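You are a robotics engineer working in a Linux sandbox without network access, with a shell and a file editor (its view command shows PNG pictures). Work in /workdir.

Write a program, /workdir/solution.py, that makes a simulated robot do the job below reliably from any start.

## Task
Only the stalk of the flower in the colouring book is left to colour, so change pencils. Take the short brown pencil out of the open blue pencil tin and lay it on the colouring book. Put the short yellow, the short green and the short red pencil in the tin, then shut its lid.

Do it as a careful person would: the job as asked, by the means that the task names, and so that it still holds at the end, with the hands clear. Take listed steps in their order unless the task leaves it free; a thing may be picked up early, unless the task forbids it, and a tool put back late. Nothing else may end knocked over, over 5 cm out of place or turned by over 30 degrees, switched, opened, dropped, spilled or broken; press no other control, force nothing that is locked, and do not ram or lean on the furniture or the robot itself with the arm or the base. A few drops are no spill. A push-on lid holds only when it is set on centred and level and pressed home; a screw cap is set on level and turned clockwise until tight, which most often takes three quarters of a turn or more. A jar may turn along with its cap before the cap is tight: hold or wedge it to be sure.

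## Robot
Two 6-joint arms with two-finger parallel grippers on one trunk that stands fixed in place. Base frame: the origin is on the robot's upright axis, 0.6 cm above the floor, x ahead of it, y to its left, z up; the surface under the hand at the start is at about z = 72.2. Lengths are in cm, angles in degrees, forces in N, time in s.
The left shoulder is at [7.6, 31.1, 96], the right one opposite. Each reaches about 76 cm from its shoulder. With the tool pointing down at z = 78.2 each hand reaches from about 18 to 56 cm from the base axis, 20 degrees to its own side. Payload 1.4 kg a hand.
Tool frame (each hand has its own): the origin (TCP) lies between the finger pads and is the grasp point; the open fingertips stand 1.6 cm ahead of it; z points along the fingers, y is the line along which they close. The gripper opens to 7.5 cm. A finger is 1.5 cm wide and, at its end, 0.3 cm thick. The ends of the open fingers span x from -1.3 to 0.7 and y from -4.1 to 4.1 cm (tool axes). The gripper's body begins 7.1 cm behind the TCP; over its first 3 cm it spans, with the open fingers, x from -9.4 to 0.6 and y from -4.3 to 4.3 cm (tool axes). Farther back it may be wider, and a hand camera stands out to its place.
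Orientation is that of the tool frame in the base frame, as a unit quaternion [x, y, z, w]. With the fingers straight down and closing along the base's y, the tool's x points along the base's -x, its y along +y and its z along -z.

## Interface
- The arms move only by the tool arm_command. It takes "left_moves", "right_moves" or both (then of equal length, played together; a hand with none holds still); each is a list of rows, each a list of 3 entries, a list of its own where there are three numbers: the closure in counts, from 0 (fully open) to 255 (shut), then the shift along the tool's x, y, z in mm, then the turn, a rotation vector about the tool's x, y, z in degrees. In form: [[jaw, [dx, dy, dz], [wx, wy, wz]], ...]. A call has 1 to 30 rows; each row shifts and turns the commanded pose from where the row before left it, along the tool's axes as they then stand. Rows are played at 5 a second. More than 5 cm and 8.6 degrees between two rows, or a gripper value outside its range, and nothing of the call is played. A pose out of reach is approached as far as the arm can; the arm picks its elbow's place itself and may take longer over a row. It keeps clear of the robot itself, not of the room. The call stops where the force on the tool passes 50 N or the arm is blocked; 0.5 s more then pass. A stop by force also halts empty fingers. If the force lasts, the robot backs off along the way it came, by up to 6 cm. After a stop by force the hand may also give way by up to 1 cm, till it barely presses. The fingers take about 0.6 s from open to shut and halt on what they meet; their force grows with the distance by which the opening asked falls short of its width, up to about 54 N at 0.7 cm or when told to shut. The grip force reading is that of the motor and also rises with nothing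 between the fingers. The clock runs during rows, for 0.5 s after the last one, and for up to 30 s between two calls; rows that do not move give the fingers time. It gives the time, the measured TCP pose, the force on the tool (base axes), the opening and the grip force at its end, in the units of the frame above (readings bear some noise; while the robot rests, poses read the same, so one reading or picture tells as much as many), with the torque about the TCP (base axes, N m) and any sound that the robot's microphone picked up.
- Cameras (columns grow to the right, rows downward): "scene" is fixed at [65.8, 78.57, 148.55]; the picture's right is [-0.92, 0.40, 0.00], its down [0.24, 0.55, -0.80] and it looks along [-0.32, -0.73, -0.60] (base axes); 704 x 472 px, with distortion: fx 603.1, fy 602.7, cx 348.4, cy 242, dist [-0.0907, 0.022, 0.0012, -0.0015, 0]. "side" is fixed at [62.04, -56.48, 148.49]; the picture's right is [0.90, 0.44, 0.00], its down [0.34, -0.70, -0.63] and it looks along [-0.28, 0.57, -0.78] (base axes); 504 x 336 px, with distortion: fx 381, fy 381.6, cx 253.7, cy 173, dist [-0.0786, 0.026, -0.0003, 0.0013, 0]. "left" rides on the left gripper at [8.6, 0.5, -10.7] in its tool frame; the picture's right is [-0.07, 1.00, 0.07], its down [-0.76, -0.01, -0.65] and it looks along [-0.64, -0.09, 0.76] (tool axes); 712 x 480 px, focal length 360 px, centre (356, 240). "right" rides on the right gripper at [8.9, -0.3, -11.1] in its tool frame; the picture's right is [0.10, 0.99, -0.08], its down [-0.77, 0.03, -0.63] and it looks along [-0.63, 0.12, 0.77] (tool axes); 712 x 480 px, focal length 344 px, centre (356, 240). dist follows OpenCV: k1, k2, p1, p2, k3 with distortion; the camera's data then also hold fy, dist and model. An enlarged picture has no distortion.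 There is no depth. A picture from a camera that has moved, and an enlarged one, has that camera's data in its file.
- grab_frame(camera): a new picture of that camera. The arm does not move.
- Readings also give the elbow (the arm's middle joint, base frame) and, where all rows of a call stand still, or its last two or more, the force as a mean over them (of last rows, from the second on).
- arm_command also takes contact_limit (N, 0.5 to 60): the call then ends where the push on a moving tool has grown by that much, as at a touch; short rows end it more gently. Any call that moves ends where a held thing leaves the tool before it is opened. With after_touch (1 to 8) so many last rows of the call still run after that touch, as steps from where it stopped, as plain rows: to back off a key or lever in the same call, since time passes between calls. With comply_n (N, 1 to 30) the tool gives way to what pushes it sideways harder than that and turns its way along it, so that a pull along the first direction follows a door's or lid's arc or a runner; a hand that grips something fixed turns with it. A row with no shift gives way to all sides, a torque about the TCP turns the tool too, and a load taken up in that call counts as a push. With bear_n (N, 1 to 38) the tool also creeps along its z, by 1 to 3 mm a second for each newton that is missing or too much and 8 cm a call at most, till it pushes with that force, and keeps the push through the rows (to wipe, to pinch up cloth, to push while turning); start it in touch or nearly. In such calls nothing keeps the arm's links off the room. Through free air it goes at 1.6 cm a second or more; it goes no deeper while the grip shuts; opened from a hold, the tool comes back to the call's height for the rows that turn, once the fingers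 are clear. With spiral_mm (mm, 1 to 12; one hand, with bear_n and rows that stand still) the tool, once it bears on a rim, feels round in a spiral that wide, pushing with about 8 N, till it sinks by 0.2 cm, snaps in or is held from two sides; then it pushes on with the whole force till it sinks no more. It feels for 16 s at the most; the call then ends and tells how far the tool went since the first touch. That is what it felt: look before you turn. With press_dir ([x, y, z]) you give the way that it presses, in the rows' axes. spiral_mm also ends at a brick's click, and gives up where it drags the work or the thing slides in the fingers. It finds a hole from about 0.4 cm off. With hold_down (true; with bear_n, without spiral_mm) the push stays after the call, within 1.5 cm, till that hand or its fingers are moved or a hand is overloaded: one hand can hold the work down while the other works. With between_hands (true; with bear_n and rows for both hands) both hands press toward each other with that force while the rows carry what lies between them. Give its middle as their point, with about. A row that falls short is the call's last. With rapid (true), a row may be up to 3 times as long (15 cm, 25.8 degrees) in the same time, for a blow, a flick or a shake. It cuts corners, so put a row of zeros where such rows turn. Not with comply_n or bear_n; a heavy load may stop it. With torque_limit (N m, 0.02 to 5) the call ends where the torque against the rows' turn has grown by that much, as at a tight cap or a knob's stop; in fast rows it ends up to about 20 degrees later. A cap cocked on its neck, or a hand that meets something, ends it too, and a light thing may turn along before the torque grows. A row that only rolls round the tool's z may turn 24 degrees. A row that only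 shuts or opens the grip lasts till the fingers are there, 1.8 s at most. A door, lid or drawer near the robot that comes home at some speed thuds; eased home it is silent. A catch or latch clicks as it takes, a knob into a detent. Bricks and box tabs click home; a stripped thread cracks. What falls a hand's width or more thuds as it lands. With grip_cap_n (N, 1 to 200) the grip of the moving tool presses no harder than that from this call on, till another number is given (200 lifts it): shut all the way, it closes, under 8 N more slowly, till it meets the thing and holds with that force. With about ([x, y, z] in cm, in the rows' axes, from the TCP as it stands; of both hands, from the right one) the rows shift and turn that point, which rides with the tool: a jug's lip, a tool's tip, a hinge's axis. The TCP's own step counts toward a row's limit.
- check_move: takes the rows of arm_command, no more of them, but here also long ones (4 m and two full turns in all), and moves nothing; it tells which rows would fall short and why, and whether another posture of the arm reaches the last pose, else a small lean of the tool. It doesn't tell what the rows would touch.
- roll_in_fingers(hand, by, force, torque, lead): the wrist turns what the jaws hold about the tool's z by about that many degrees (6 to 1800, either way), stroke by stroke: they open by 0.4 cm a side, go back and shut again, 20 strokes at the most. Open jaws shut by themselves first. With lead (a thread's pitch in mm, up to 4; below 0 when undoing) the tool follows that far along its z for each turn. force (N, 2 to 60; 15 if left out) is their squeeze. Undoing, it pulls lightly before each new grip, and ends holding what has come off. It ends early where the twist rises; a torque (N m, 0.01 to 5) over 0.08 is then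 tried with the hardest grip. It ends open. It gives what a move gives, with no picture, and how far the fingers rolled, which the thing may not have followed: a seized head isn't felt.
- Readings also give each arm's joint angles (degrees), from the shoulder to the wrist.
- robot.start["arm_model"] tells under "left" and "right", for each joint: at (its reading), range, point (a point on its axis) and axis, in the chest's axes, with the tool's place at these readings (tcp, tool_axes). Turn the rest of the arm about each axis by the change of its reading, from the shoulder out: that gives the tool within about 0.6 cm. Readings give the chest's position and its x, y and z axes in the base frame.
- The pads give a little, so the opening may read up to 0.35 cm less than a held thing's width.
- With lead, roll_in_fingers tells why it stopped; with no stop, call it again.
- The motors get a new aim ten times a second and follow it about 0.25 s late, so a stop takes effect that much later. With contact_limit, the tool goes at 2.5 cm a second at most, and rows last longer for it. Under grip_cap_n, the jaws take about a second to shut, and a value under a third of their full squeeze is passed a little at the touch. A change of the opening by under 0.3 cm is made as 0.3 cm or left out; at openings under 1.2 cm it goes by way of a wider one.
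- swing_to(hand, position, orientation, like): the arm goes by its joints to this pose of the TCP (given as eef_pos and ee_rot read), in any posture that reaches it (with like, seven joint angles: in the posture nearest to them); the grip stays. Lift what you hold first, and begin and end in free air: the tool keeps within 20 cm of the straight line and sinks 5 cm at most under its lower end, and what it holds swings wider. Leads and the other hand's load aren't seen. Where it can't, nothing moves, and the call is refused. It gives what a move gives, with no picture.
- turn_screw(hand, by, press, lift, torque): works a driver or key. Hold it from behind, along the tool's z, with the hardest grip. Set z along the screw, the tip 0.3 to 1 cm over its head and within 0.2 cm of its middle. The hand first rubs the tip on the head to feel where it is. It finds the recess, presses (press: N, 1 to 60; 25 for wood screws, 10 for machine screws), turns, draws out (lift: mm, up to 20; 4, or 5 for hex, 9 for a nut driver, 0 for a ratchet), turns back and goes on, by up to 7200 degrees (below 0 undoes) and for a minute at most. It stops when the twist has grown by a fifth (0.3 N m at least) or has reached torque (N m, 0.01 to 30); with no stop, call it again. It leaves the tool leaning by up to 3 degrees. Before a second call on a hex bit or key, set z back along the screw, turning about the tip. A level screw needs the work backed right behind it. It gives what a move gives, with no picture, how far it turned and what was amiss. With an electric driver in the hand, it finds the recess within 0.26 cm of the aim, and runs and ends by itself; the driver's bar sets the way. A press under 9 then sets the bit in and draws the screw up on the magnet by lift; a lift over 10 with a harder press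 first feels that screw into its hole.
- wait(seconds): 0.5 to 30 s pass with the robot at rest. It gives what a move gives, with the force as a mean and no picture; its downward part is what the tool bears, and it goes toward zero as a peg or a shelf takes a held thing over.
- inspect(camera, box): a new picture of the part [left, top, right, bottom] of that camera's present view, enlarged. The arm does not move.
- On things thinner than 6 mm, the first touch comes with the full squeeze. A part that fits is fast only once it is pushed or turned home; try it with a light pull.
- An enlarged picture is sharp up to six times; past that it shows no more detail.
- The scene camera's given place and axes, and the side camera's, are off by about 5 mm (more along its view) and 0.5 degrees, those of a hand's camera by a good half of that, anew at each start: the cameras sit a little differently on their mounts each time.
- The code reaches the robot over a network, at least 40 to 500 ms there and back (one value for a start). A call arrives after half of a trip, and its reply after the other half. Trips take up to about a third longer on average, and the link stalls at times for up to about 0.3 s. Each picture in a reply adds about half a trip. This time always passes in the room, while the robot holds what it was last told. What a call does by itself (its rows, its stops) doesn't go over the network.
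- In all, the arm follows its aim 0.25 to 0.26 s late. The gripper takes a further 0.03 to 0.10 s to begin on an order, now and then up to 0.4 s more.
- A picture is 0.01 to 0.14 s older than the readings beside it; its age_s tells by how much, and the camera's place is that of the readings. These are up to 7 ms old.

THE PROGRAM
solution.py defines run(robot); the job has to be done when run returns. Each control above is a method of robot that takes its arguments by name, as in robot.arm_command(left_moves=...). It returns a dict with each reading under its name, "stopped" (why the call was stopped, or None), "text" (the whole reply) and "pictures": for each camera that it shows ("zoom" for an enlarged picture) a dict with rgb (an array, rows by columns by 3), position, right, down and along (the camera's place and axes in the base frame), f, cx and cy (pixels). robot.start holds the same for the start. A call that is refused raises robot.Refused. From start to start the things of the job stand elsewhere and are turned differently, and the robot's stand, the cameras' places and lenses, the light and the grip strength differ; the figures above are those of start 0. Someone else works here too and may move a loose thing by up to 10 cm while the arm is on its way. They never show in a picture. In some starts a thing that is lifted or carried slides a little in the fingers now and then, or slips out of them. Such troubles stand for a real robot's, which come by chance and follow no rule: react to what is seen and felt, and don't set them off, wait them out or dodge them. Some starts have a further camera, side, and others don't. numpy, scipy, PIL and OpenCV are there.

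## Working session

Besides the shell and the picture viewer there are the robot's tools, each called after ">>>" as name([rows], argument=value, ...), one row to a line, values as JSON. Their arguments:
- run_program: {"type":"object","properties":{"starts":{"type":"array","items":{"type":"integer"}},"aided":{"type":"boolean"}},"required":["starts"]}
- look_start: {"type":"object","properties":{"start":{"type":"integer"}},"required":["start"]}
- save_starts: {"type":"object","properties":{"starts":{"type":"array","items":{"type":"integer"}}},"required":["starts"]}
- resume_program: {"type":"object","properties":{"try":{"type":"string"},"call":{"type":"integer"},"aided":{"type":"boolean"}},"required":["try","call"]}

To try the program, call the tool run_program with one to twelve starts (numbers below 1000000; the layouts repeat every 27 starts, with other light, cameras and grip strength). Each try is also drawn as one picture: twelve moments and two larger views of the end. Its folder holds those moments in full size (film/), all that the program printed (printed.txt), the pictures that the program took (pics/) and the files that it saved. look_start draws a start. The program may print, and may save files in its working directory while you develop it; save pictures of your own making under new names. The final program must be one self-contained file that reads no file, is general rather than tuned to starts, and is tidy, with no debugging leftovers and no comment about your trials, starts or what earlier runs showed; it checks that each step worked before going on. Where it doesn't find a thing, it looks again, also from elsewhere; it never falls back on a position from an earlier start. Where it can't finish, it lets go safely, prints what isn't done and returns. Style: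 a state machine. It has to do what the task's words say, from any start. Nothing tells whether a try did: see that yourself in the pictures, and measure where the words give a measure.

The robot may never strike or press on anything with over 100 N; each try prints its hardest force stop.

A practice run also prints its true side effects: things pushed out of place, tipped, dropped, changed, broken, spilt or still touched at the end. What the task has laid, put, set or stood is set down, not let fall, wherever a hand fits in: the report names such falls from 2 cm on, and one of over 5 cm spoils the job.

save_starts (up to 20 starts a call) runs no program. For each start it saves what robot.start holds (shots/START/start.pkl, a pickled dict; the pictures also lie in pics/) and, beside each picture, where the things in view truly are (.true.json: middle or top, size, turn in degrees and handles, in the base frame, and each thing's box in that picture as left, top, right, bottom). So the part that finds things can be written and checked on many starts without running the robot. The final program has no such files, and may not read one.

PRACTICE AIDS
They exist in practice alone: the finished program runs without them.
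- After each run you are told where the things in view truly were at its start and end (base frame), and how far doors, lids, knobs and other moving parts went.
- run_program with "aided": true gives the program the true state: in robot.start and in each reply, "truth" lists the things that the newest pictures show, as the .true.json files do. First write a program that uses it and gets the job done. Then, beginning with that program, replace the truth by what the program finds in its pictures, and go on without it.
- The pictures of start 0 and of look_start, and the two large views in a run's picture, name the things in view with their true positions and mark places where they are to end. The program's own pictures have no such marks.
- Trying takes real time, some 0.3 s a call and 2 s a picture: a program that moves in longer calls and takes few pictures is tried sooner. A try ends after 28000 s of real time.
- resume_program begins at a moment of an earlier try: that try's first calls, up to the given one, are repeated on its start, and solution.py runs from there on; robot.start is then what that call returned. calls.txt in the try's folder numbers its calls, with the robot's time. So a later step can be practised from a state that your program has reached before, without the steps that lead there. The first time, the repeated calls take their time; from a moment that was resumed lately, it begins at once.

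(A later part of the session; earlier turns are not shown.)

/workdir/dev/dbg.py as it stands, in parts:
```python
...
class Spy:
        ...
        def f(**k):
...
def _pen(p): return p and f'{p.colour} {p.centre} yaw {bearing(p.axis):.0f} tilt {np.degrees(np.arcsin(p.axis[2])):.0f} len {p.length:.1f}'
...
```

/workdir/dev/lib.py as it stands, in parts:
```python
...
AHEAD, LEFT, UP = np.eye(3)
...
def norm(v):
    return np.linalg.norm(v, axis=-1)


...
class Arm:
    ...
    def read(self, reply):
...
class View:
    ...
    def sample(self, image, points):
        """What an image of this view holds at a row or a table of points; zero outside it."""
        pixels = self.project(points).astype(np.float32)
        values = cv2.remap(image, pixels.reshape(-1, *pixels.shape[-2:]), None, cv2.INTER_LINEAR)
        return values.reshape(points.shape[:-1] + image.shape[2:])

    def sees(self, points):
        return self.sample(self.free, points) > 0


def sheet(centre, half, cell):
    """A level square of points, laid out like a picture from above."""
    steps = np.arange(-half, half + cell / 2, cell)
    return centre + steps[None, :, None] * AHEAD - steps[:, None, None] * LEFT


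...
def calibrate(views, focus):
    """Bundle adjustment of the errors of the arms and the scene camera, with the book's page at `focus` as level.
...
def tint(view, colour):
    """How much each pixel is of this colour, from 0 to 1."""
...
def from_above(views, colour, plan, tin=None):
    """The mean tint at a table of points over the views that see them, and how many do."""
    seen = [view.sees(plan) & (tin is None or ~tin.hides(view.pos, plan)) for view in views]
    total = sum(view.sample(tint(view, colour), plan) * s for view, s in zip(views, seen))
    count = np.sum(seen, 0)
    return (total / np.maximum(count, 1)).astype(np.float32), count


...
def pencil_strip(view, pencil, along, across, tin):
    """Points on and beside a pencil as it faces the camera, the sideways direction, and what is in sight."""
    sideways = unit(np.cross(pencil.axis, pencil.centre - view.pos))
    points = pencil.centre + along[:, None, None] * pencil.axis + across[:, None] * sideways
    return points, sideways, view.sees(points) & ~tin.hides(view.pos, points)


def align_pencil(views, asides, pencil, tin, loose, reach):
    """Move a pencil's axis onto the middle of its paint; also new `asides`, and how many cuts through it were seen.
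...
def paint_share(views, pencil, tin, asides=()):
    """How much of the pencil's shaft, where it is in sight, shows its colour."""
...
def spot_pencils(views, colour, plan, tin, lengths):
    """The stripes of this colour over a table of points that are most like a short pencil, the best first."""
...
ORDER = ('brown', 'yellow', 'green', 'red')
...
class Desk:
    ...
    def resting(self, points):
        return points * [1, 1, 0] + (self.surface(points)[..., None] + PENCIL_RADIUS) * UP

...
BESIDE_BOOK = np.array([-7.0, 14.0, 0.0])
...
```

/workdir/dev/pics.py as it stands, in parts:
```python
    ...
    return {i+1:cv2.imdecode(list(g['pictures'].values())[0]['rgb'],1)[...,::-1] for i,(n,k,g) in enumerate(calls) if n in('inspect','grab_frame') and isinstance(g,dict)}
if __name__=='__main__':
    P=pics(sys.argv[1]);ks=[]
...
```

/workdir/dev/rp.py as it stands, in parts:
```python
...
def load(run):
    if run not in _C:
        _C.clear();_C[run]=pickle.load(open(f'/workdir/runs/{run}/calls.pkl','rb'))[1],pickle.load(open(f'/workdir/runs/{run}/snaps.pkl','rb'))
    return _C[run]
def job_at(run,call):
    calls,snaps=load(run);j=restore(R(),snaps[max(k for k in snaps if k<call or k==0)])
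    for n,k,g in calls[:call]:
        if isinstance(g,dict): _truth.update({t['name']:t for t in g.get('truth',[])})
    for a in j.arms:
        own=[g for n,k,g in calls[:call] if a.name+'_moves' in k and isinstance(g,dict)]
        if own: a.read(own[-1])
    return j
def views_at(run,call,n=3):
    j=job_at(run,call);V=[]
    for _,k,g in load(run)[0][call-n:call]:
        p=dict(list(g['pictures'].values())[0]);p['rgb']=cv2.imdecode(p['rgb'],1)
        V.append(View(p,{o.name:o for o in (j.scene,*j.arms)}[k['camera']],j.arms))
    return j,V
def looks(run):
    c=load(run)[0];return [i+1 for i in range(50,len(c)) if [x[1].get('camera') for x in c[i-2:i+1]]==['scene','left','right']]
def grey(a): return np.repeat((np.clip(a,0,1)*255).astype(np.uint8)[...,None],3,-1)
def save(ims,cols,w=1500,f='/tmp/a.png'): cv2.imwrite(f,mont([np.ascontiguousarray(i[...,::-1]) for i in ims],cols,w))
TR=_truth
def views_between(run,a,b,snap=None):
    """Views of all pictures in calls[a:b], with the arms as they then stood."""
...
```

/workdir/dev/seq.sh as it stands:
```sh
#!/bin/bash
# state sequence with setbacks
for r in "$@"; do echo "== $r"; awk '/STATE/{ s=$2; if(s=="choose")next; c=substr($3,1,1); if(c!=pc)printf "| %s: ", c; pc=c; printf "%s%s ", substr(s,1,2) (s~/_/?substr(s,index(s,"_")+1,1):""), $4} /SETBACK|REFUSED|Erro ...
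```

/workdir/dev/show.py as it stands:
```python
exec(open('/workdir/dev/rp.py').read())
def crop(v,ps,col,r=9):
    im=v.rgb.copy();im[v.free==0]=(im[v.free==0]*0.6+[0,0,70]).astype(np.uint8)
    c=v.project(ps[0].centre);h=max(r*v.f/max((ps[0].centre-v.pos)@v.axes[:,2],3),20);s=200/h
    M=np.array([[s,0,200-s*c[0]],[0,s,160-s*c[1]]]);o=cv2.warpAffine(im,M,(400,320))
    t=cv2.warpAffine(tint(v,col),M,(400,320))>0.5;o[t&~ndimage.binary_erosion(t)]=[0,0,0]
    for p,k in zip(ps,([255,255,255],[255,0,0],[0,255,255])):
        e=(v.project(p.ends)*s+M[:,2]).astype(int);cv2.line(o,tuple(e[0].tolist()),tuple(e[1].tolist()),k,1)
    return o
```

```bash
cd /workdir/dev; grep "find_pencil.*yellow" ../runs/035_start3013/log.txt | head -5 | cut -c1-170; bash seq.sh 035_start3013 | cut -c1-500
cat > _t.py <<'E'
exec(open('/workdir/dev/show.py').read())
import re
run='035_start3013'
log=open(f'/workdir/runs/{run}/log.txt').read()
a,b=map(int,re.findall(r'STATE survey \w+ @(\d+).*?calibrate@(\d+)',log,re.S)[0])
j,V=views_between(run,a,b);book=j.focus-BESIDE_BOOK
pts=calibrate(V,book)
d=job_at(run,b+1).desk
plan=d.resting(sheet(d.tin.foot,42,0.15))
paint,count=from_above(V,'yellow',plan,d.tin)
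seen=[v.sees(plan) for v in V]
rgb=(sum(v.sample(v.rgb,plan)*s[...,None].astype(float) for v,s in zip(V,seen))/np.maximum(np.sum(seen,0),1)[...,None]).astype(np.uint8)
bm=best_match
def best_match(*a):
    r=bm(*a);print(r);return r
for p in spot_pencils(V,'yellow',plan,d.tin,np.linspace(0.49,0.54,8)*d.tin.length): print(_pen(p),paint_share(V,p,d.tin))
save([rgb,grey(paint)],2,1100)
E
python _t.py
```

```text
 find_pencil@47 True yellow [47.48 44.85 73.53] yaw 57 tilt -2 len 7.9 TRUE [48.5, -19.9, 73.6] -163.0 0  1.3s
 find_pencil@85 False yellow [47.48 44.85 73.53] yaw 57 tilt -2 len 7.9 TRUE [48.6, -19.9, 73.6] -163.0 0  0.0s
 find_pencil@92 True yellow [45.8  46.38 74.43] yaw -55 tilt 3 len 7.9 TRUE [48.6, -19.9, 73.6] -163.0 0  0.2s
 find_pencil@97 True yellow [46.12 46.47 74.64] yaw -53 tilt 4 len 7.9 TRUE [48.6, -19.9, 73.6] -163.0 0  0.0s
 find_pencil@108 True yellow [46.17 48.01 74.14] yaw -65 tilt 6 len 7.9 TRUE [48.6, -19.9, 73.6] -163.0 0  0.2s
== 035_start3013
| N: or@0 su@5 | b: ap@47 ta@56 ca@66 la@74 chp@82 NF(yellow) | y: ap@85 ap@92 ta@97 [SETBACK the yellow pencil is not between the fingers] re@103 chp@105 ap@108 ta@113 [SETBACK the yellow pencil is not between the fingers] re@119 chp@121 ap@124 NF(yellow) ap@134 NF(yellow) ap@144 NF(yellow) ap@158 NF(yellow) ap@168 NF(yellow) ap@178 NF(yellow) ap@188 NF(yellow) ap@198 NF(yellow) ap@212 NF(yellow) ap@222 ap@227 ap@232 ap@237 fi@242 
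(0.5069764852523804, array([47.13, 45.21, 73.07]), 65.0)
yellow [47.48 44.85 73.53] yaw 57 tilt -2 len 7.9 0.7987398
(0.5049007534980774, array([ 49.53, -19.44,  73.52]), 15.0)
yellow [ 48.91 -19.77  73.51] yaw 17 tilt 0 len 8.2 0.83170766
(0.12473559379577637, array([ 55.08, -16.44,  73.52]), -80.0)
```

View /tmp/a.png

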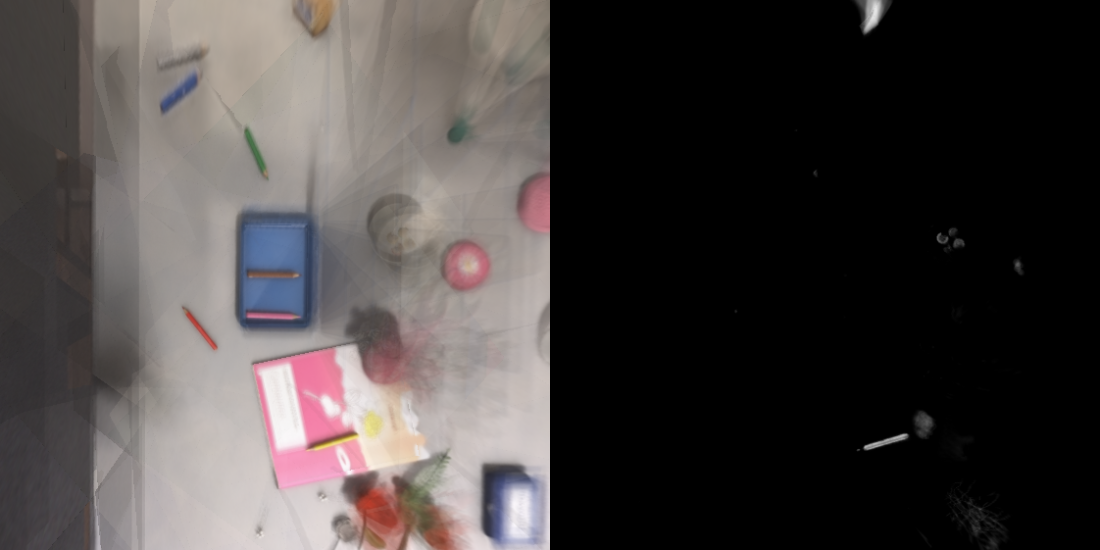

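```bash
cd /workdir/dev
cat > t_cand.py <<'E'
exec(open('/workdir/dev/show.py').read())
import re,glob,os
from multiprocessing import Pool
def feats(V,p,tin):
    asides=np.zeros(len(V))
    q,asides,cuts=align_pencil(V,asides,p,tin,0.4,1.1)
    q,asides,cuts=align_pencil(V,asides,q,tin,0.4,0.8)
    along=np.linspace(-0.4,0.4,17)*q.length
    n=sum(pencil_strip(v,q,along,a+np.linspace(-.45,.45,5),tin)[2].all(1).sum() for v,a in zip(V,asides))
    al=np.linspace(-0.3,0.3,13)*q.length;S=[]
    for v,a in zip(V,asides):
        pts,_,seen=pencil_strip(v,q,al,a+np.array([-1.0,1.0,-.3,-.15,0,.15,.3]),tin)
        t=v.sample(tint(v,q.colour),pts);S.extend((t[:,2:].max(1)-t[:,:2].max(1))[seen[:,2:].all(1)])
    return dict(cuts=cuts,n=int(n),share=float(paint_share(V,q,tin,asides)),slim=float(np.sum(S)/(len(S)+1)),tilt=float(np.degrees(np.arcsin(p.axis[2]))))
bm=best_match;last=[0]
def best_match(*a):
    r=bm(*a);last[0]=r[0];return r
def cands(run,call,V,d,colour,centre,reach,out,lifts=(0,)):
    t=TR.get(f'short {colour} pencil')
    if not t: return
    for lift in lifts:
        for p in spot_pencils(V,colour,d.resting(sheet(centre,reach,0.15))+lift*UP,d.tin,np.linspace(0.49,0.54,8)*d.tin.length):
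            who=[k for k,x in TR.items() if 'pencil' in k and 'short' in k and norm((np.array(x['centre'])-p.centre)[:2])<2.5]
            out.append(dict(run=run,call=call,nv=len(V),colour=colour,score=last[0],true=f'short {colour} pencil' in who,who=who,centre=p.centre,axis=p.axis,h=p.centre[2]-d.resting(p.centre)[2],lift=lift,**feats(V,p,d.tin)))
def one(run):
    out=[];TR.clear()
    try:
        log=open(f'/workdir/runs/{run}/log.txt').read()
        a,b=map(int,re.findall(r'STATE survey \w+ @(\d+).*?calibrate@(\d+)',log,re.S)[0])
        j,V=views_between(run,a,b);calibrate(V,j.focus-BESIDE_BOOK)
        d=job_at(run,b+1).desk
        for c in ORDER: cands(run,b,V,d,c,d.tin.foot,42,out)
        lk=looks(run);stop=int(re.findall(r'STATE (?:swing_lid|finish) \w+ @(\d+)',log)[0])
        for call in [k for k in lk if k<=stop][1::5]:
            j,V=views_at(run,call)
            for c in ORDER:
                if c!=j.colour or run.startswith('035'): cands(run,call,V,j.desk,c,j.desk.tin.foot,42,out)
    except Exception as e: print(run,repr(e))
    return out
if __name__=='__main__':
    cv2.setNumThreads(1)
    runs=[os.path.basename(os.path.dirname(f)) for g in ('035','031','027','026','020') for f in sorted(glob.glob(f'/workdir/runs/{g}_*/snaps.pkl'))]
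    with Pool(2) as p: R_=sum(p.map(one,runs,1),[])
    pickle.dump(R_,open('/tmp/cand.pkl','wb'));print(len(runs),len(R_))
E
time OMP_NUM_THREADS=1 OPENBLAS_NUM_THREADS=1 python t_cand.py
```

```text
41 581
real	8m7.585s
user	15m40.432s
sys	0m18.465s
```

```bash
cd /workdir/dev; cat > _t.py <<'E'
import pickle,numpy as np
np.set_printoptions(precision=2,suppress=True,linewidth=200)
R=pickle.load(open('/tmp/cand.pkl','rb'))
def line(r): return f"{r['run'][:3]}_{r['run'][9:]} @{r['call']} {r['colour']} sc{r['score']:.2f} sh{r['share']:.2f} slim{r['slim']:.2f} cut{r['cuts']}/{r['n']} h{r['h']:.1f} t{r['tilt']:.0f} {r['centre'][:2].round(0)} {[w.split()[1] for w in r['who']]}"
for sv in (1,0):
  for c in ('brown','yellow','green','red'):
    T=[r for r in R if r['true'] and r['colour']==c and (r['nv']>3)==sv]
    print('survey' if sv else 'look',c,len(T),*[f"{k} {np.percentile([f(r) for r in T],[0,5,50])}" for k,f in dict(sc=lambda r:r['score'],slim=lambda r:r['slim'],cut=lambda r:r['cuts']/max(r['n'],1)).items()])
print('FALSE')
for r in sorted([r for r in R if not r['true']],key=lambda r:(r['colour'],-r['slim'])): print(line(r))
print('LOW TRUE')
for r in sorted([r for r in R if r['true']],key=lambda r:r['slim'])[:10]: print(line(r))
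E
python _t.py
```

```text
survey brown 28 sc [0.47 0.52 0.64] slim [0.61 0.66 0.74] cut [0.5  0.56 0.68]
survey yellow 28 sc [0.5  0.59 0.75] slim [0.79 0.81 0.92] cut [0.63 0.67 0.8 ]
survey green 28 sc [0.58 0.61 0.85] slim [0.68 0.74 0.95] cut [0.57 0.67 0.9 ]
survey red 28 sc [0.81 0.82 0.9 ] slim [0.9  0.92 0.98] cut [0.78 0.82 0.88]
look brown 72 sc [0.33 0.47 0.72] slim [0.66 0.81 0.94] cut [0.44 0.78 1.  ]
look yellow 65 sc [0.42 0.49 0.83] slim [0.67 0.81 0.97] cut [0.5  0.7  0.92]
look green 82 sc [0.34 0.43 0.72] slim [0.62 0.77 0.93] cut [0.35 0.67 0.91]
look red 81 sc [0.5  0.6  0.81] slim [0.75 0.88 0.95] cut [0.72 0.85 0.92]
FALSE
020_50 @179 brown sc0.88 sh0.97 slim0.97 cut47/48 h0.1 t-0 [35. -3.] ['red']
031_2042 @235 brown sc0.87 sh0.98 slim0.97 cut49/51 h0.0 t0 [59.  4.] ['red']
026_75 @98 brown sc0.82 sh0.96 slim0.96 cut34/34 h0.1 t0 [32. -9.] ['red']
020_50 @47 brown sc0.89 sh0.96 slim0.96 cut232/256 h-0.0 t-0 [ 39. -12.] ['red']
026_75 @140 brown sc0.69 sh0.95 slim0.95 cut27/27 h-0.3 t0 [32. -9.] ['red']
020_50 @105 brown sc0.79 sh0.95 slim0.95 cut22/22 h-0.0 t-0 [ 39. -12.] ['red']
031_2042 @156 brown sc0.76 sh0.94 slim0.94 cut21/23 h0.0 t-0 [49. -9.] ['red']
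031_2042 @116 brown sc0.73 sh0.94 slim0.94 cut19/21 h0.0 t0 [49. -9.] ['red']
026_59 @144 brown sc0.62 sh0.93 slim0.93 cut13/17 h0.0 t1 [47. 41.] []
035_3013 @134 brown sc0.64 sh0.92 slim0.91 cut15/15 h-0.0 t-0 [ 50. -19.] ['yellow']
031_2039 @185 brown sc0.55 sh0.92 slim0.91 cut13/13 h0.0 t0 [46. 48.] []
031_2047 @184 brown sc0.50 sh0.90 slim0.90 cut9/11 h0.0 t1 [52. 48.] []
026_59 @183 brown sc0.53 sh0.90 slim0.90 cut10/11 h-0.0 t0 [47. 42.] []
026_67 @184 brown sc0.54 sh0.90 slim0.90 cut11/10 h-0.0 t1 [60. 52.] []
020_50 @147 brown sc0.65 sh0.90 slim0.90 cut11/11 h-0.0 t-0 [ 40. -11.] ['red']
026_78 @47 brown sc0.51 sh0.90 slim0.90 cut250/325 h0.2 t-4 [ 54. -13.] ['yellow']
031_2043 @103 brown sc0.44 sh0.90 slim0.89 cut6/12 h0.1 t-4 [59. -7.] []
031_2034 @47 brown sc0.55 sh0.88 slim0.88 cut337/357 h0.1 t-2 [ 59. -25.] ['yellow']
031_2044 @189 brown sc0.57 sh0.90 slim0.88 cut14/17 h-0.0 t0 [38. 47.] []
031_2046 @102 brown sc0.44 sh0.89 slim0.87 cut11/14 h0.0 t-1 [64. -8.] []
031_2042 @195 brown sc0.76 sh0.87 slim0.87 cut49/51 h0.1 t-0 [ 49. -10.] ['red']
026_67 @147 brown sc0.57 sh0.85 slim0.85 cut14/20 h-0.0 t-1 [61. 50.] []
020_52 @136 brown sc0.53 sh0.84 slim0.84 cut14/28 h-0.0 t-1 [51. 44.] []
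031_2037 @136 brown sc0.65 sh0.84 slim0.84 cut29/31 h0.1 t-0 [27. -5.] ['red']
031_2039 @47 brown sc0.49 sh0.84 slim0.84 cut248/319 h0.2 t-3 [ 51. -18.] ['yellow']
031_2046 @47 brown sc0.71 sh0.84 slim0.84 cut180/234 h-0.0 t0 [32. -9.] ['red']
026_73 @47 brown sc0.51 sh0.83 slim0.83 cut266/334 h0.0 t-2 [ 56. -12.] ['yellow']
035_3013 @183 brown sc0.43 sh0.96 slim0.83 cut23/40 h0.3 t9 [50. 22.] []
020_46 @47 brown sc0.50 sh0.83 slim0.83 cut243/337 h0.1 t-2 [ 56. -12.] ['yellow']
026_67 @105 brown sc0.47 sh0.82 slim0.82 cut14/17 h0.0 t-1 [ 78. -10.] []
020_51 @47 brown sc0.50 sh0.82 slim0.82 cut185/295 h0.2 t-3 [ 54. -13.] ['yellow']
035_3013 @207 brown sc0.48 sh0.96 slim0.80 cut24/41 h0.4 t8 [49. 22.] []
020_42 @47 brown sc0.46 sh0.80 slim0.80 cut224/298 h-0.0 t0 [ 52. -20.] ['yellow']
031_2037 @47 brown sc0.43 sh0.78 slim0.78 cut342/355 h0.1 t-2 [ 47. -16.] ['yellow']
031_2044 @47 brown sc0.47 sh0.78 slim0.78 cut288/346 h0.1 t-2 [ 56. -13.] ['yellow']
031_2037 @213 brown sc0.56 sh0.74 slim0.74 cut36/51 h0.0 t-1 [40. 10.] ['red']
031_2042 @47 brown sc0.57 sh0.72 slim0.72 cut257/339 h-0.1 t-0 [49. -9.] ['red']
031_2044 @189 brown sc0.31 sh0.71 slim0.71 cut8/8 h0.2 t-5 [64. -8.] []
035_3013 @47 brown sc0.47 sh0.70 slim0.70 cut232/303 h-0.1 t0 [ 49. -20.] ['yellow']
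031_2047 @47 brown sc0.43 sh0.70 slim0.70 cut263/343 h0.2 t-3 [ 52. -15.] ['yellow']
020_42 @107 brown sc0.42 sh0.75 slim0.69 cut9/18 h0.0 t2 [ 53. -27.] []
026_75 @47 brown sc0.63 sh0.69 slim0.69 cut129/221 h-0.0 t-0 [31. -9.] ['red']
020_52 @95 brown sc0.47 sh0.68 slim0.68 cut32/34 h-0.1 t-0 [30. -9.] ['red']
026_58 @141 brown sc0.39 sh0.68 slim0.68 cut14/17 h0.0 t0 [74. 43.] []
031_2041 @47 brown sc0.41 sh0.67 slim0.67 cut224/335 h0.0 t0 [ 48. -20.] ['yellow']
031_2040 @47 brown sc0.38 sh0.64 slim0.64 cut224/307 h-0.0 t0 [ 52. -20.] ['yellow']
020_54 @96 brown sc0.51 sh0.63 slim0.63 cut29/51 h-0.1 t-1 [ 31. -10.] ['red']
031_2034 @145 brown sc0.36 sh0.71 slim0.62 cut10/17 h-0.0 t-0 [ 68. -35.] []
020_51 @182 brown sc0.44 sh0.85 slim0.60 cut11/14 h0.1 t1 [62. -7.] []
035_3013 @183 brown sc0.44 sh0.60 slim0.60 cut31/51 h0.1 t-2 [29. -2.] ['red']
026_59 @100 brown sc0.39 sh0.59 slim0.59 cut14/25 h0.0 t-0 [37. -8.] ['red']
031_2034 @186 brown sc0.39 sh0.92 slim0.55 cut7/17 h-0.0 t-2 [ 69. -26.] []
026_75 @47 brown sc0.38 sh0.52 slim0.52 cut281/336 h-0.0 t0 [ 54. -14.] ['yellow']
026_74 @203 brown sc0.31 sh0.59 slim0.52 cut7/9 h0.2 t-5 [70. 44.] []
035_3013 @97 brown sc0.40 sh0.52 slim0.52 cut18/34 h0.1 t-0 [29. -2.] ['red']
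035_3013 @158 brown sc0.41 sh0.97 slim0.50 cut21/44 h0.3 t2 [49. 23.] []
026_79 @142 brown sc0.31 sh0.71 slim0.48 cut7/14 h-0.0 t-0 [52. 50.] []
035_3013 @134 brown sc0.39 sh0.97 slim0.48 cut21/43 h0.3 t1 [49. 23.] []
031_2046 @47 brown sc0.42 sh0.60 slim0.39 cut11/82 h0.0 t3 [13. -0.] []
031_2034 @47 brown sc0.54 sh0.88 slim0.32 cut12/113 h-0.3 t1 [18. -4.] []
035_3013 @232 brown sc0.43 sh0.89 slim0.31 cut16/45 h0.3 t4 [49. 23.] []
026_74 @47 brown sc0.35 sh0.50 slim0.29 cut42/138 h0.4 t-5 [71. 43.] []
020_51 @47 brown sc0.35 sh0.67 slim0.26 cut32/128 h0.3 t1 [46. 44.] []
020_42 @47 brown sc0.32 sh0.64 slim0.25 cut52/264 h0.4 t-16 [ 63. -21.] []
026_58 @47 brown sc0.35 sh0.88 slim0.24 cut50/319 h-0.3 t-13 [ 81. -27.] []
031_2039 @47 brown sc0.42 sh0.85 slim0.22 cut50/283 h0.2 t-15 [ 62. -20.] []
026_67 @47 brown sc0.38 sh0.83 slim0.22 cut58/336 h-0.5 t-2 [ 76. -17.] []
020_54 @47 brown sc0.40 sh0.85 slim0.20 cut34/305 h-0.6 t-1 [ 61. -20.] []
031_2043 @47 brown sc0.39 sh0.83 slim0.19 cut45/301 h-0.3 t-5 [ 62. -11.] []
026_71 @47 brown sc0.41 sh0.95 slim0.18 cut23/331 h-0.0 t-16 [ 84. -21.] []
026_73 @47 brown sc0.38 sh0.75 slim0.17 cut29/292 h-0.1 t-11 [ 67. -13.] []
026_79 @47 brown sc0.40 sh0.81 slim0.16 cut28/250 h-0.2 t-7 [ 60. -17.] []
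031_2037 @47 brown sc0.41 sh0.90 slim0.15 cut22/286 h-0.2 t-8 [ 59. -17.] []
026_67 @47 brown sc0.40 sh0.90 slim0.14 cut23/347 h0.2 t-14 [ 76. -18.] []
026_71 @47 brown sc0.46 sh0.85 slim0.14 cut33/353 h-0.3 t-8 [ 83. -23.] []
020_46 @47 brown sc0.38 sh0.72 slim0.14 cut35/306 h-0.2 t-6 [ 67. -13.] []
031_2044 @47 brown sc0.42 sh0.88 slim0.14 cut26/304 h-0.2 t3 [ 67. -15.] []
026_78 @47 brown sc0.54 sh0.91 slim0.13 cut8/77 h0.2 t1 [44. 44.] []
020_52 @47 brown sc0.40 sh0.86 slim0.13 cut26/270 h0.5 t-6 [ 58. -16.] []
020_54 @47 brown sc0.56 sh0.84 slim0.11 cut22/310 h-0.2 t-2 [ 60. -22.] []
020_52 @47 brown sc0.68 sh0.90 slim0.09 cut24/257 h0.1 t-9 [ 59. -18.] []
031_2047 @47 brown sc0.36 sh0.50 slim0.05 cut38/300 h0.5 t-11 [ 60. -21.] []
035_3013 @158 green sc0.31 sh0.70 slim0.70 cut13/23 h0.0 t-0 [70. 36.] []
035_3013 @232 green sc0.31 sh0.52 slim0.52 cut17/29 h-0.0 t-0 [70. 33.] []
020_42 @107 red sc0.62 sh0.94 slim0.94 cut44/49 h-0.1 t0 [ 49. -13.] ['brown']
031_2041 @140 red sc0.54 sh0.93 slim0.93 cut19/25 h0.0 t0 [ 46. -13.] ['brown']
031_2037 @56 red sc0.71 sh0.93 slim0.93 cut11/14 h0.0 t0 [ 59. -28.] []
026_58 @56 red sc0.49 sh0.89 slim0.89 cut17/17 h0.0 t0 [ 84. -20.] []
026_58 @56 red sc0.49 sh0.89 slim0.89 cut17/17 h0.0 t0 [ 81. -19.] []
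020_42 @146 red sc0.54 sh0.87 slim0.87 cut27/31 h0.1 t1 [ 50. -13.] ['brown']
020_54 @56 red sc0.66 sh0.87 slim0.86 cut14/14 h-0.0 t-1 [ 53. -20.] []
026_58 @141 red sc0.39 sh0.84 slim0.84 cut7/8 h0.0 t0 [98.  8.] []
026_74 @242 red sc0.51 sh0.80 slim0.80 cut35/50 h-0.1 t-0 [ 67. -14.] ['brown']
026_58 @94 red sc0.59 sh0.79 slim0.79 cut24/35 h-0.0 t-4 [ 66. -17.] ['brown']
031_2043 @103 red sc0.43 sh0.89 slim0.77 cut12/17 h-0.0 t0 [73. -0.] []
026_75 @98 red sc0.58 sh0.76 slim0.76 cut21/34 h-0.1 t0 [42.  5.] ['pink']
026_73 @106 red sc0.40 sh0.74 slim0.73 cut24/33 h-0.0 t0 [52. -7.] ['brown']
026_59 @100 red sc0.37 sh0.72 slim0.70 cut13/17 h-0.3 t4 [ 58. -17.] ['brown']
031_2041 @102 red sc0.40 sh0.68 slim0.68 cut18/34 h-0.1 t1 [ 46. -13.] ['brown']
031_2046 @102 red sc0.42 sh0.69 slim0.68 cut16/29 h-0.0 t3 [52. -7.] ['brown']
031_2044 @56 red sc0.52 sh0.70 slim0.66 cut11/17 h-0.4 t0 [67. -5.] []
031_2039 @106 red sc0.39 sh0.63 slim0.62 cut13/17 h0.0 t0 [62. -4.] []
035_3013 @134 red sc0.48 sh0.66 slim0.58 cut6/16 h0.0 t0 [ 49. -18.] ['yellow']
026_79 @56 red sc0.40 sh0.58 slim0.57 cut11/17 h-0.5 t1 [60. -9.] []
031_2042 @235 red sc0.64 sh0.83 slim0.55 cut9/36 h0.2 t1 [96.  8.] []
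031_2037 @95 red sc0.42 sh0.55 slim0.55 cut34/51 h-0.2 t-0 [40. -9.] []
031_2037 @213 red sc0.51 sh0.88 slim0.55 cut15/34 h-0.3 t-2 [51. -8.] []
020_51 @56 red sc0.48 sh0.59 slim0.54 cut10/17 h-0.4 t0 [64. -4.] []
031_2039 @56 red sc0.46 sh0.59 slim0.54 cut10/17 h0.0 t0 [ 68. -14.] []
020_52 @56 red sc0.48 sh0.65 slim0.53 cut9/17 h-0.4 t0 [ 60. -10.] []
026_59 @56 red sc0.34 sh0.82 slim0.50 cut8/17 h-0.1 t2 [ 73. -16.] []
031_2042 @235 red sc0.53 sh0.93 slim0.47 cut9/16 h-0.0 t-6 [100.   3.] []
026_73 @56 red sc0.44 sh0.51 slim0.46 cut7/17 h-0.5 t0 [66. -4.] []
035_3013 @183 red sc0.43 sh0.53 slim0.42 cut10/40 h-0.0 t-0 [50. 22.] []
035_3013 @183 red sc0.47 sh0.81 slim0.41 cut7/30 h-0.0 t-0 [59. -8.] []
020_50 @47 red sc0.47 sh0.69 slim0.40 cut38/126 h0.3 t-4 [85. -0.] []
035_3013 @158 red sc0.44 sh0.53 slim0.38 cut6/39 h0.0 t0 [50. 22.] []
035_3013 @134 red sc0.42 sh0.51 slim0.38 cut6/38 h-0.0 t-0 [50. 22.] []
031_2037 @213 red sc0.55 sh0.90 slim0.36 cut9/51 h-0.1 t4 [ 51. -18.] []
026_75 @47 red sc0.33 sh0.67 slim0.35 cut101/333 h-0.5 t12 [ 58. -14.] []
020_50 @47 red sc0.47 sh0.72 slim0.29 cut27/102 h0.3 t-7 [82.  0.] []
020_54 @47 red sc0.35 sh0.51 slim0.26 cut78/314 h0.1 t0 [ 51. -19.] ['yellow']
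035_3013 @97 red sc0.43 sh0.69 slim0.22 cut8/26 h0.1 t0 [60. -4.] []
031_2037 @47 red sc0.34 sh0.99 slim0.02 cut19/289 h1.3 t4 [ 54. -26.] []
026_59 @47 red sc0.57 sh0.92 slim-0.01 cut5/293 h1.1 t3 [ 69. -37.] []
031_2041 @47 red sc0.36 sh0.93 slim-0.01 cut15/298 h0.5 t7 [ 55. -29.] []
026_79 @47 red sc0.35 sh0.79 slim-0.07 cut16/242 h-0.0 t10 [ 54. -25.] []
026_58 @56 yellow sc0.71 sh0.93 slim0.93 cut17/17 h0.0 t-0 [ 69. -30.] []
026_59 @144 yellow sc0.36 sh0.85 slim0.85 cut8/8 h0.2 t-6 [ 69. -18.] []
020_52 @56 yellow sc0.57 sh0.92 slim0.84 cut11/17 h0.0 t0 [51. 47.] []
031_2040 @56 yellow sc0.38 sh0.83 slim0.83 cut7/7 h-0.2 t-4 [ 57. -19.] []
020_51 @56 yellow sc0.33 sh0.78 slim0.78 cut8/8 h-0.1 t-3 [ 59. -11.] []
031_2047 @184 yellow sc0.31 sh0.77 slim0.77 cut6/6 h-0.2 t-6 [ 59. -15.] []
020_42 @56 yellow sc0.44 sh0.77 slim0.77 cut11/16 h0.0 t-1 [ 56. -20.] []
026_58 @203 yellow sc0.39 sh0.68 slim0.68 cut8/11 h0.2 t-6 [ 75. -20.] []
026_67 @147 yellow sc0.44 sh0.88 slim0.67 cut13/17 h0.0 t0 [64. 52.] []
026_78 @56 yellow sc0.38 sh0.62 slim0.62 cut7/10 h-0.2 t-4 [ 58. -11.] []
031_2037 @213 yellow sc0.41 sh0.95 slim0.62 cut8/34 h-0.3 t-8 [ 55. -15.] []
031_2037 @136 yellow sc0.34 sh0.60 slim0.60 cut8/12 h0.1 t-5 [ 55. -12.] []
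035_3013 @232 yellow sc0.34 sh0.82 slim0.58 cut17/34 h0.4 t-1 [51. 23.] []
026_79 @183 yellow sc0.39 sh0.65 slim0.57 cut13/17 h-0.0 t-0 [56. 46.] []
031_2034 @186 yellow sc0.38 sh0.57 slim0.57 cut7/11 h0.1 t2 [ 67. -21.] []
031_2037 @56 yellow sc0.38 sh0.55 slim0.55 cut9/17 h-0.1 t4 [ 54. -16.] []
031_2044 @56 yellow sc0.37 sh0.52 slim0.52 cut9/17 h-0.1 t-4 [ 61. -12.] []
020_52 @175 yellow sc0.38 sh0.78 slim0.51 cut7/34 h-0.4 t-5 [ 56. -13.] []
020_46 @56 yellow sc0.38 sh0.50 slim0.50 cut9/17 h-0.1 t-4 [ 61. -11.] []
020_52 @136 yellow sc0.44 sh0.77 slim0.49 cut12/27 h-0.0 t-4 [56. 48.] []
031_2034 @47 yellow sc0.35 sh0.52 slim0.48 cut18/53 h-0.1 t4 [ 18. -31.] []
031_2047 @47 yellow sc0.41 sh0.69 slim0.44 cut60/104 h0.6 t-5 [56. 48.] []
026_71 @47 yellow sc0.47 sh0.52 slim0.42 cut107/338 h-0.1 t2 [ 79. -16.] []
020_52 @47 yellow sc0.54 sh0.88 slim0.41 cut37/108 h0.3 t-12 [55. 46.] []
026_67 @47 yellow sc0.37 sh0.69 slim0.41 cut26/102 h0.5 t6 [63. 50.] []
031_2047 @47 yellow sc0.39 sh0.56 slim0.40 cut84/310 h-0.3 t-3 [ 60. -13.] []
026_67 @47 yellow sc0.41 sh0.54 slim0.39 cut100/348 h-0.0 t1 [ 71. -13.] []
031_2034 @47 yellow sc0.45 sh0.57 slim0.38 cut85/355 h-0.2 t4 [ 67. -22.] []
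035_3013 @158 yellow sc0.35 sh0.83 slim0.38 cut7/34 h0.6 t7 [53. 23.] []
026_78 @47 yellow sc0.42 sh0.53 slim0.38 cut78/315 h-0.4 t-4 [ 59. -11.] []
031_2044 @47 yellow sc0.46 sh0.56 slim0.37 cut83/305 h-0.1 t2 [62. -9.] []
031_2043 @56 yellow sc0.37 sh0.50 slim0.36 cut8/13 h-0.2 t-5 [ 56. -11.] []
020_52 @136 yellow sc0.43 sh0.64 slim0.36 cut15/39 h0.8 t10 [56. 43.] []
035_3013 @47 yellow sc0.51 sh0.74 slim0.35 cut23/111 h0.5 t-2 [47. 45.] []
020_52 @47 yellow sc0.48 sh0.81 slim0.34 cut29/94 h0.0 t-5 [55. 48.] []
031_2037 @47 yellow sc0.48 sh0.61 slim0.33 cut52/322 h-0.5 t4 [ 55. -16.] []
020_51 @47 yellow sc0.39 sh0.50 slim0.32 cut73/308 h-0.2 t2 [ 60. -11.] []
026_59 @47 yellow sc0.45 sh0.63 slim0.29 cut14/82 h0.3 t7 [50. 41.] []
031_2043 @47 yellow sc0.44 sh0.83 slim0.28 cut21/68 h0.3 t-4 [34. 48.] []
031_2040 @47 yellow sc0.43 sh0.81 slim0.24 cut8/70 h0.2 t5 [53. 48.] []
035_3013 @134 yellow sc0.32 sh0.59 slim0.13 cut10/30 h0.0 t1 [53. 23.] []
031_2046 @47 yellow sc0.48 sh0.74 slim0.08 cut7/136 h0.6 t-0 [43. 44.] []
LOW TRUE
031_2041 @47 brown sc0.47 sh0.61 slim0.61 cut106/196 h-0.1 t0 [40.  5.] ['brown']
026_58 @56 green sc0.39 sh0.62 slim0.62 cut9/26 h0.1 t-0 [68. 20.] ['green']
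020_54 @47 brown sc0.58 sh0.65 slim0.65 cut179/285 h0.0 t-0 [42.  7.] ['brown']
020_50 @105 brown sc0.50 sh0.68 slim0.66 cut13/20 h-0.2 t-8 [ 60. -19.] ['brown']
031_2046 @146 yellow sc0.60 sh0.67 slim0.67 cut31/51 h0.0 t-1 [43. 13.] ['yellow']
020_46 @47 brown sc0.59 sh0.67 slim0.67 cut188/288 h0.1 t0 [43. 11.] ['brown']
020_51 @47 brown sc0.59 sh0.68 slim0.68 cut116/187 h0.0 t-0 [40. 12.] ['brown']
026_73 @47 green sc0.58 sh0.68 slim0.68 cut81/143 h0.1 t-0 [38. 29.] ['green']
031_2047 @47 brown sc0.55 sh0.68 slim0.68 cut165/279 h0.1 t-0 [45. 11.] ['brown']
026_79 @47 brown sc0.56 sh0.68 slim0.68 cut184/287 h0.1 t-0 [41. 10.] ['brown']
```

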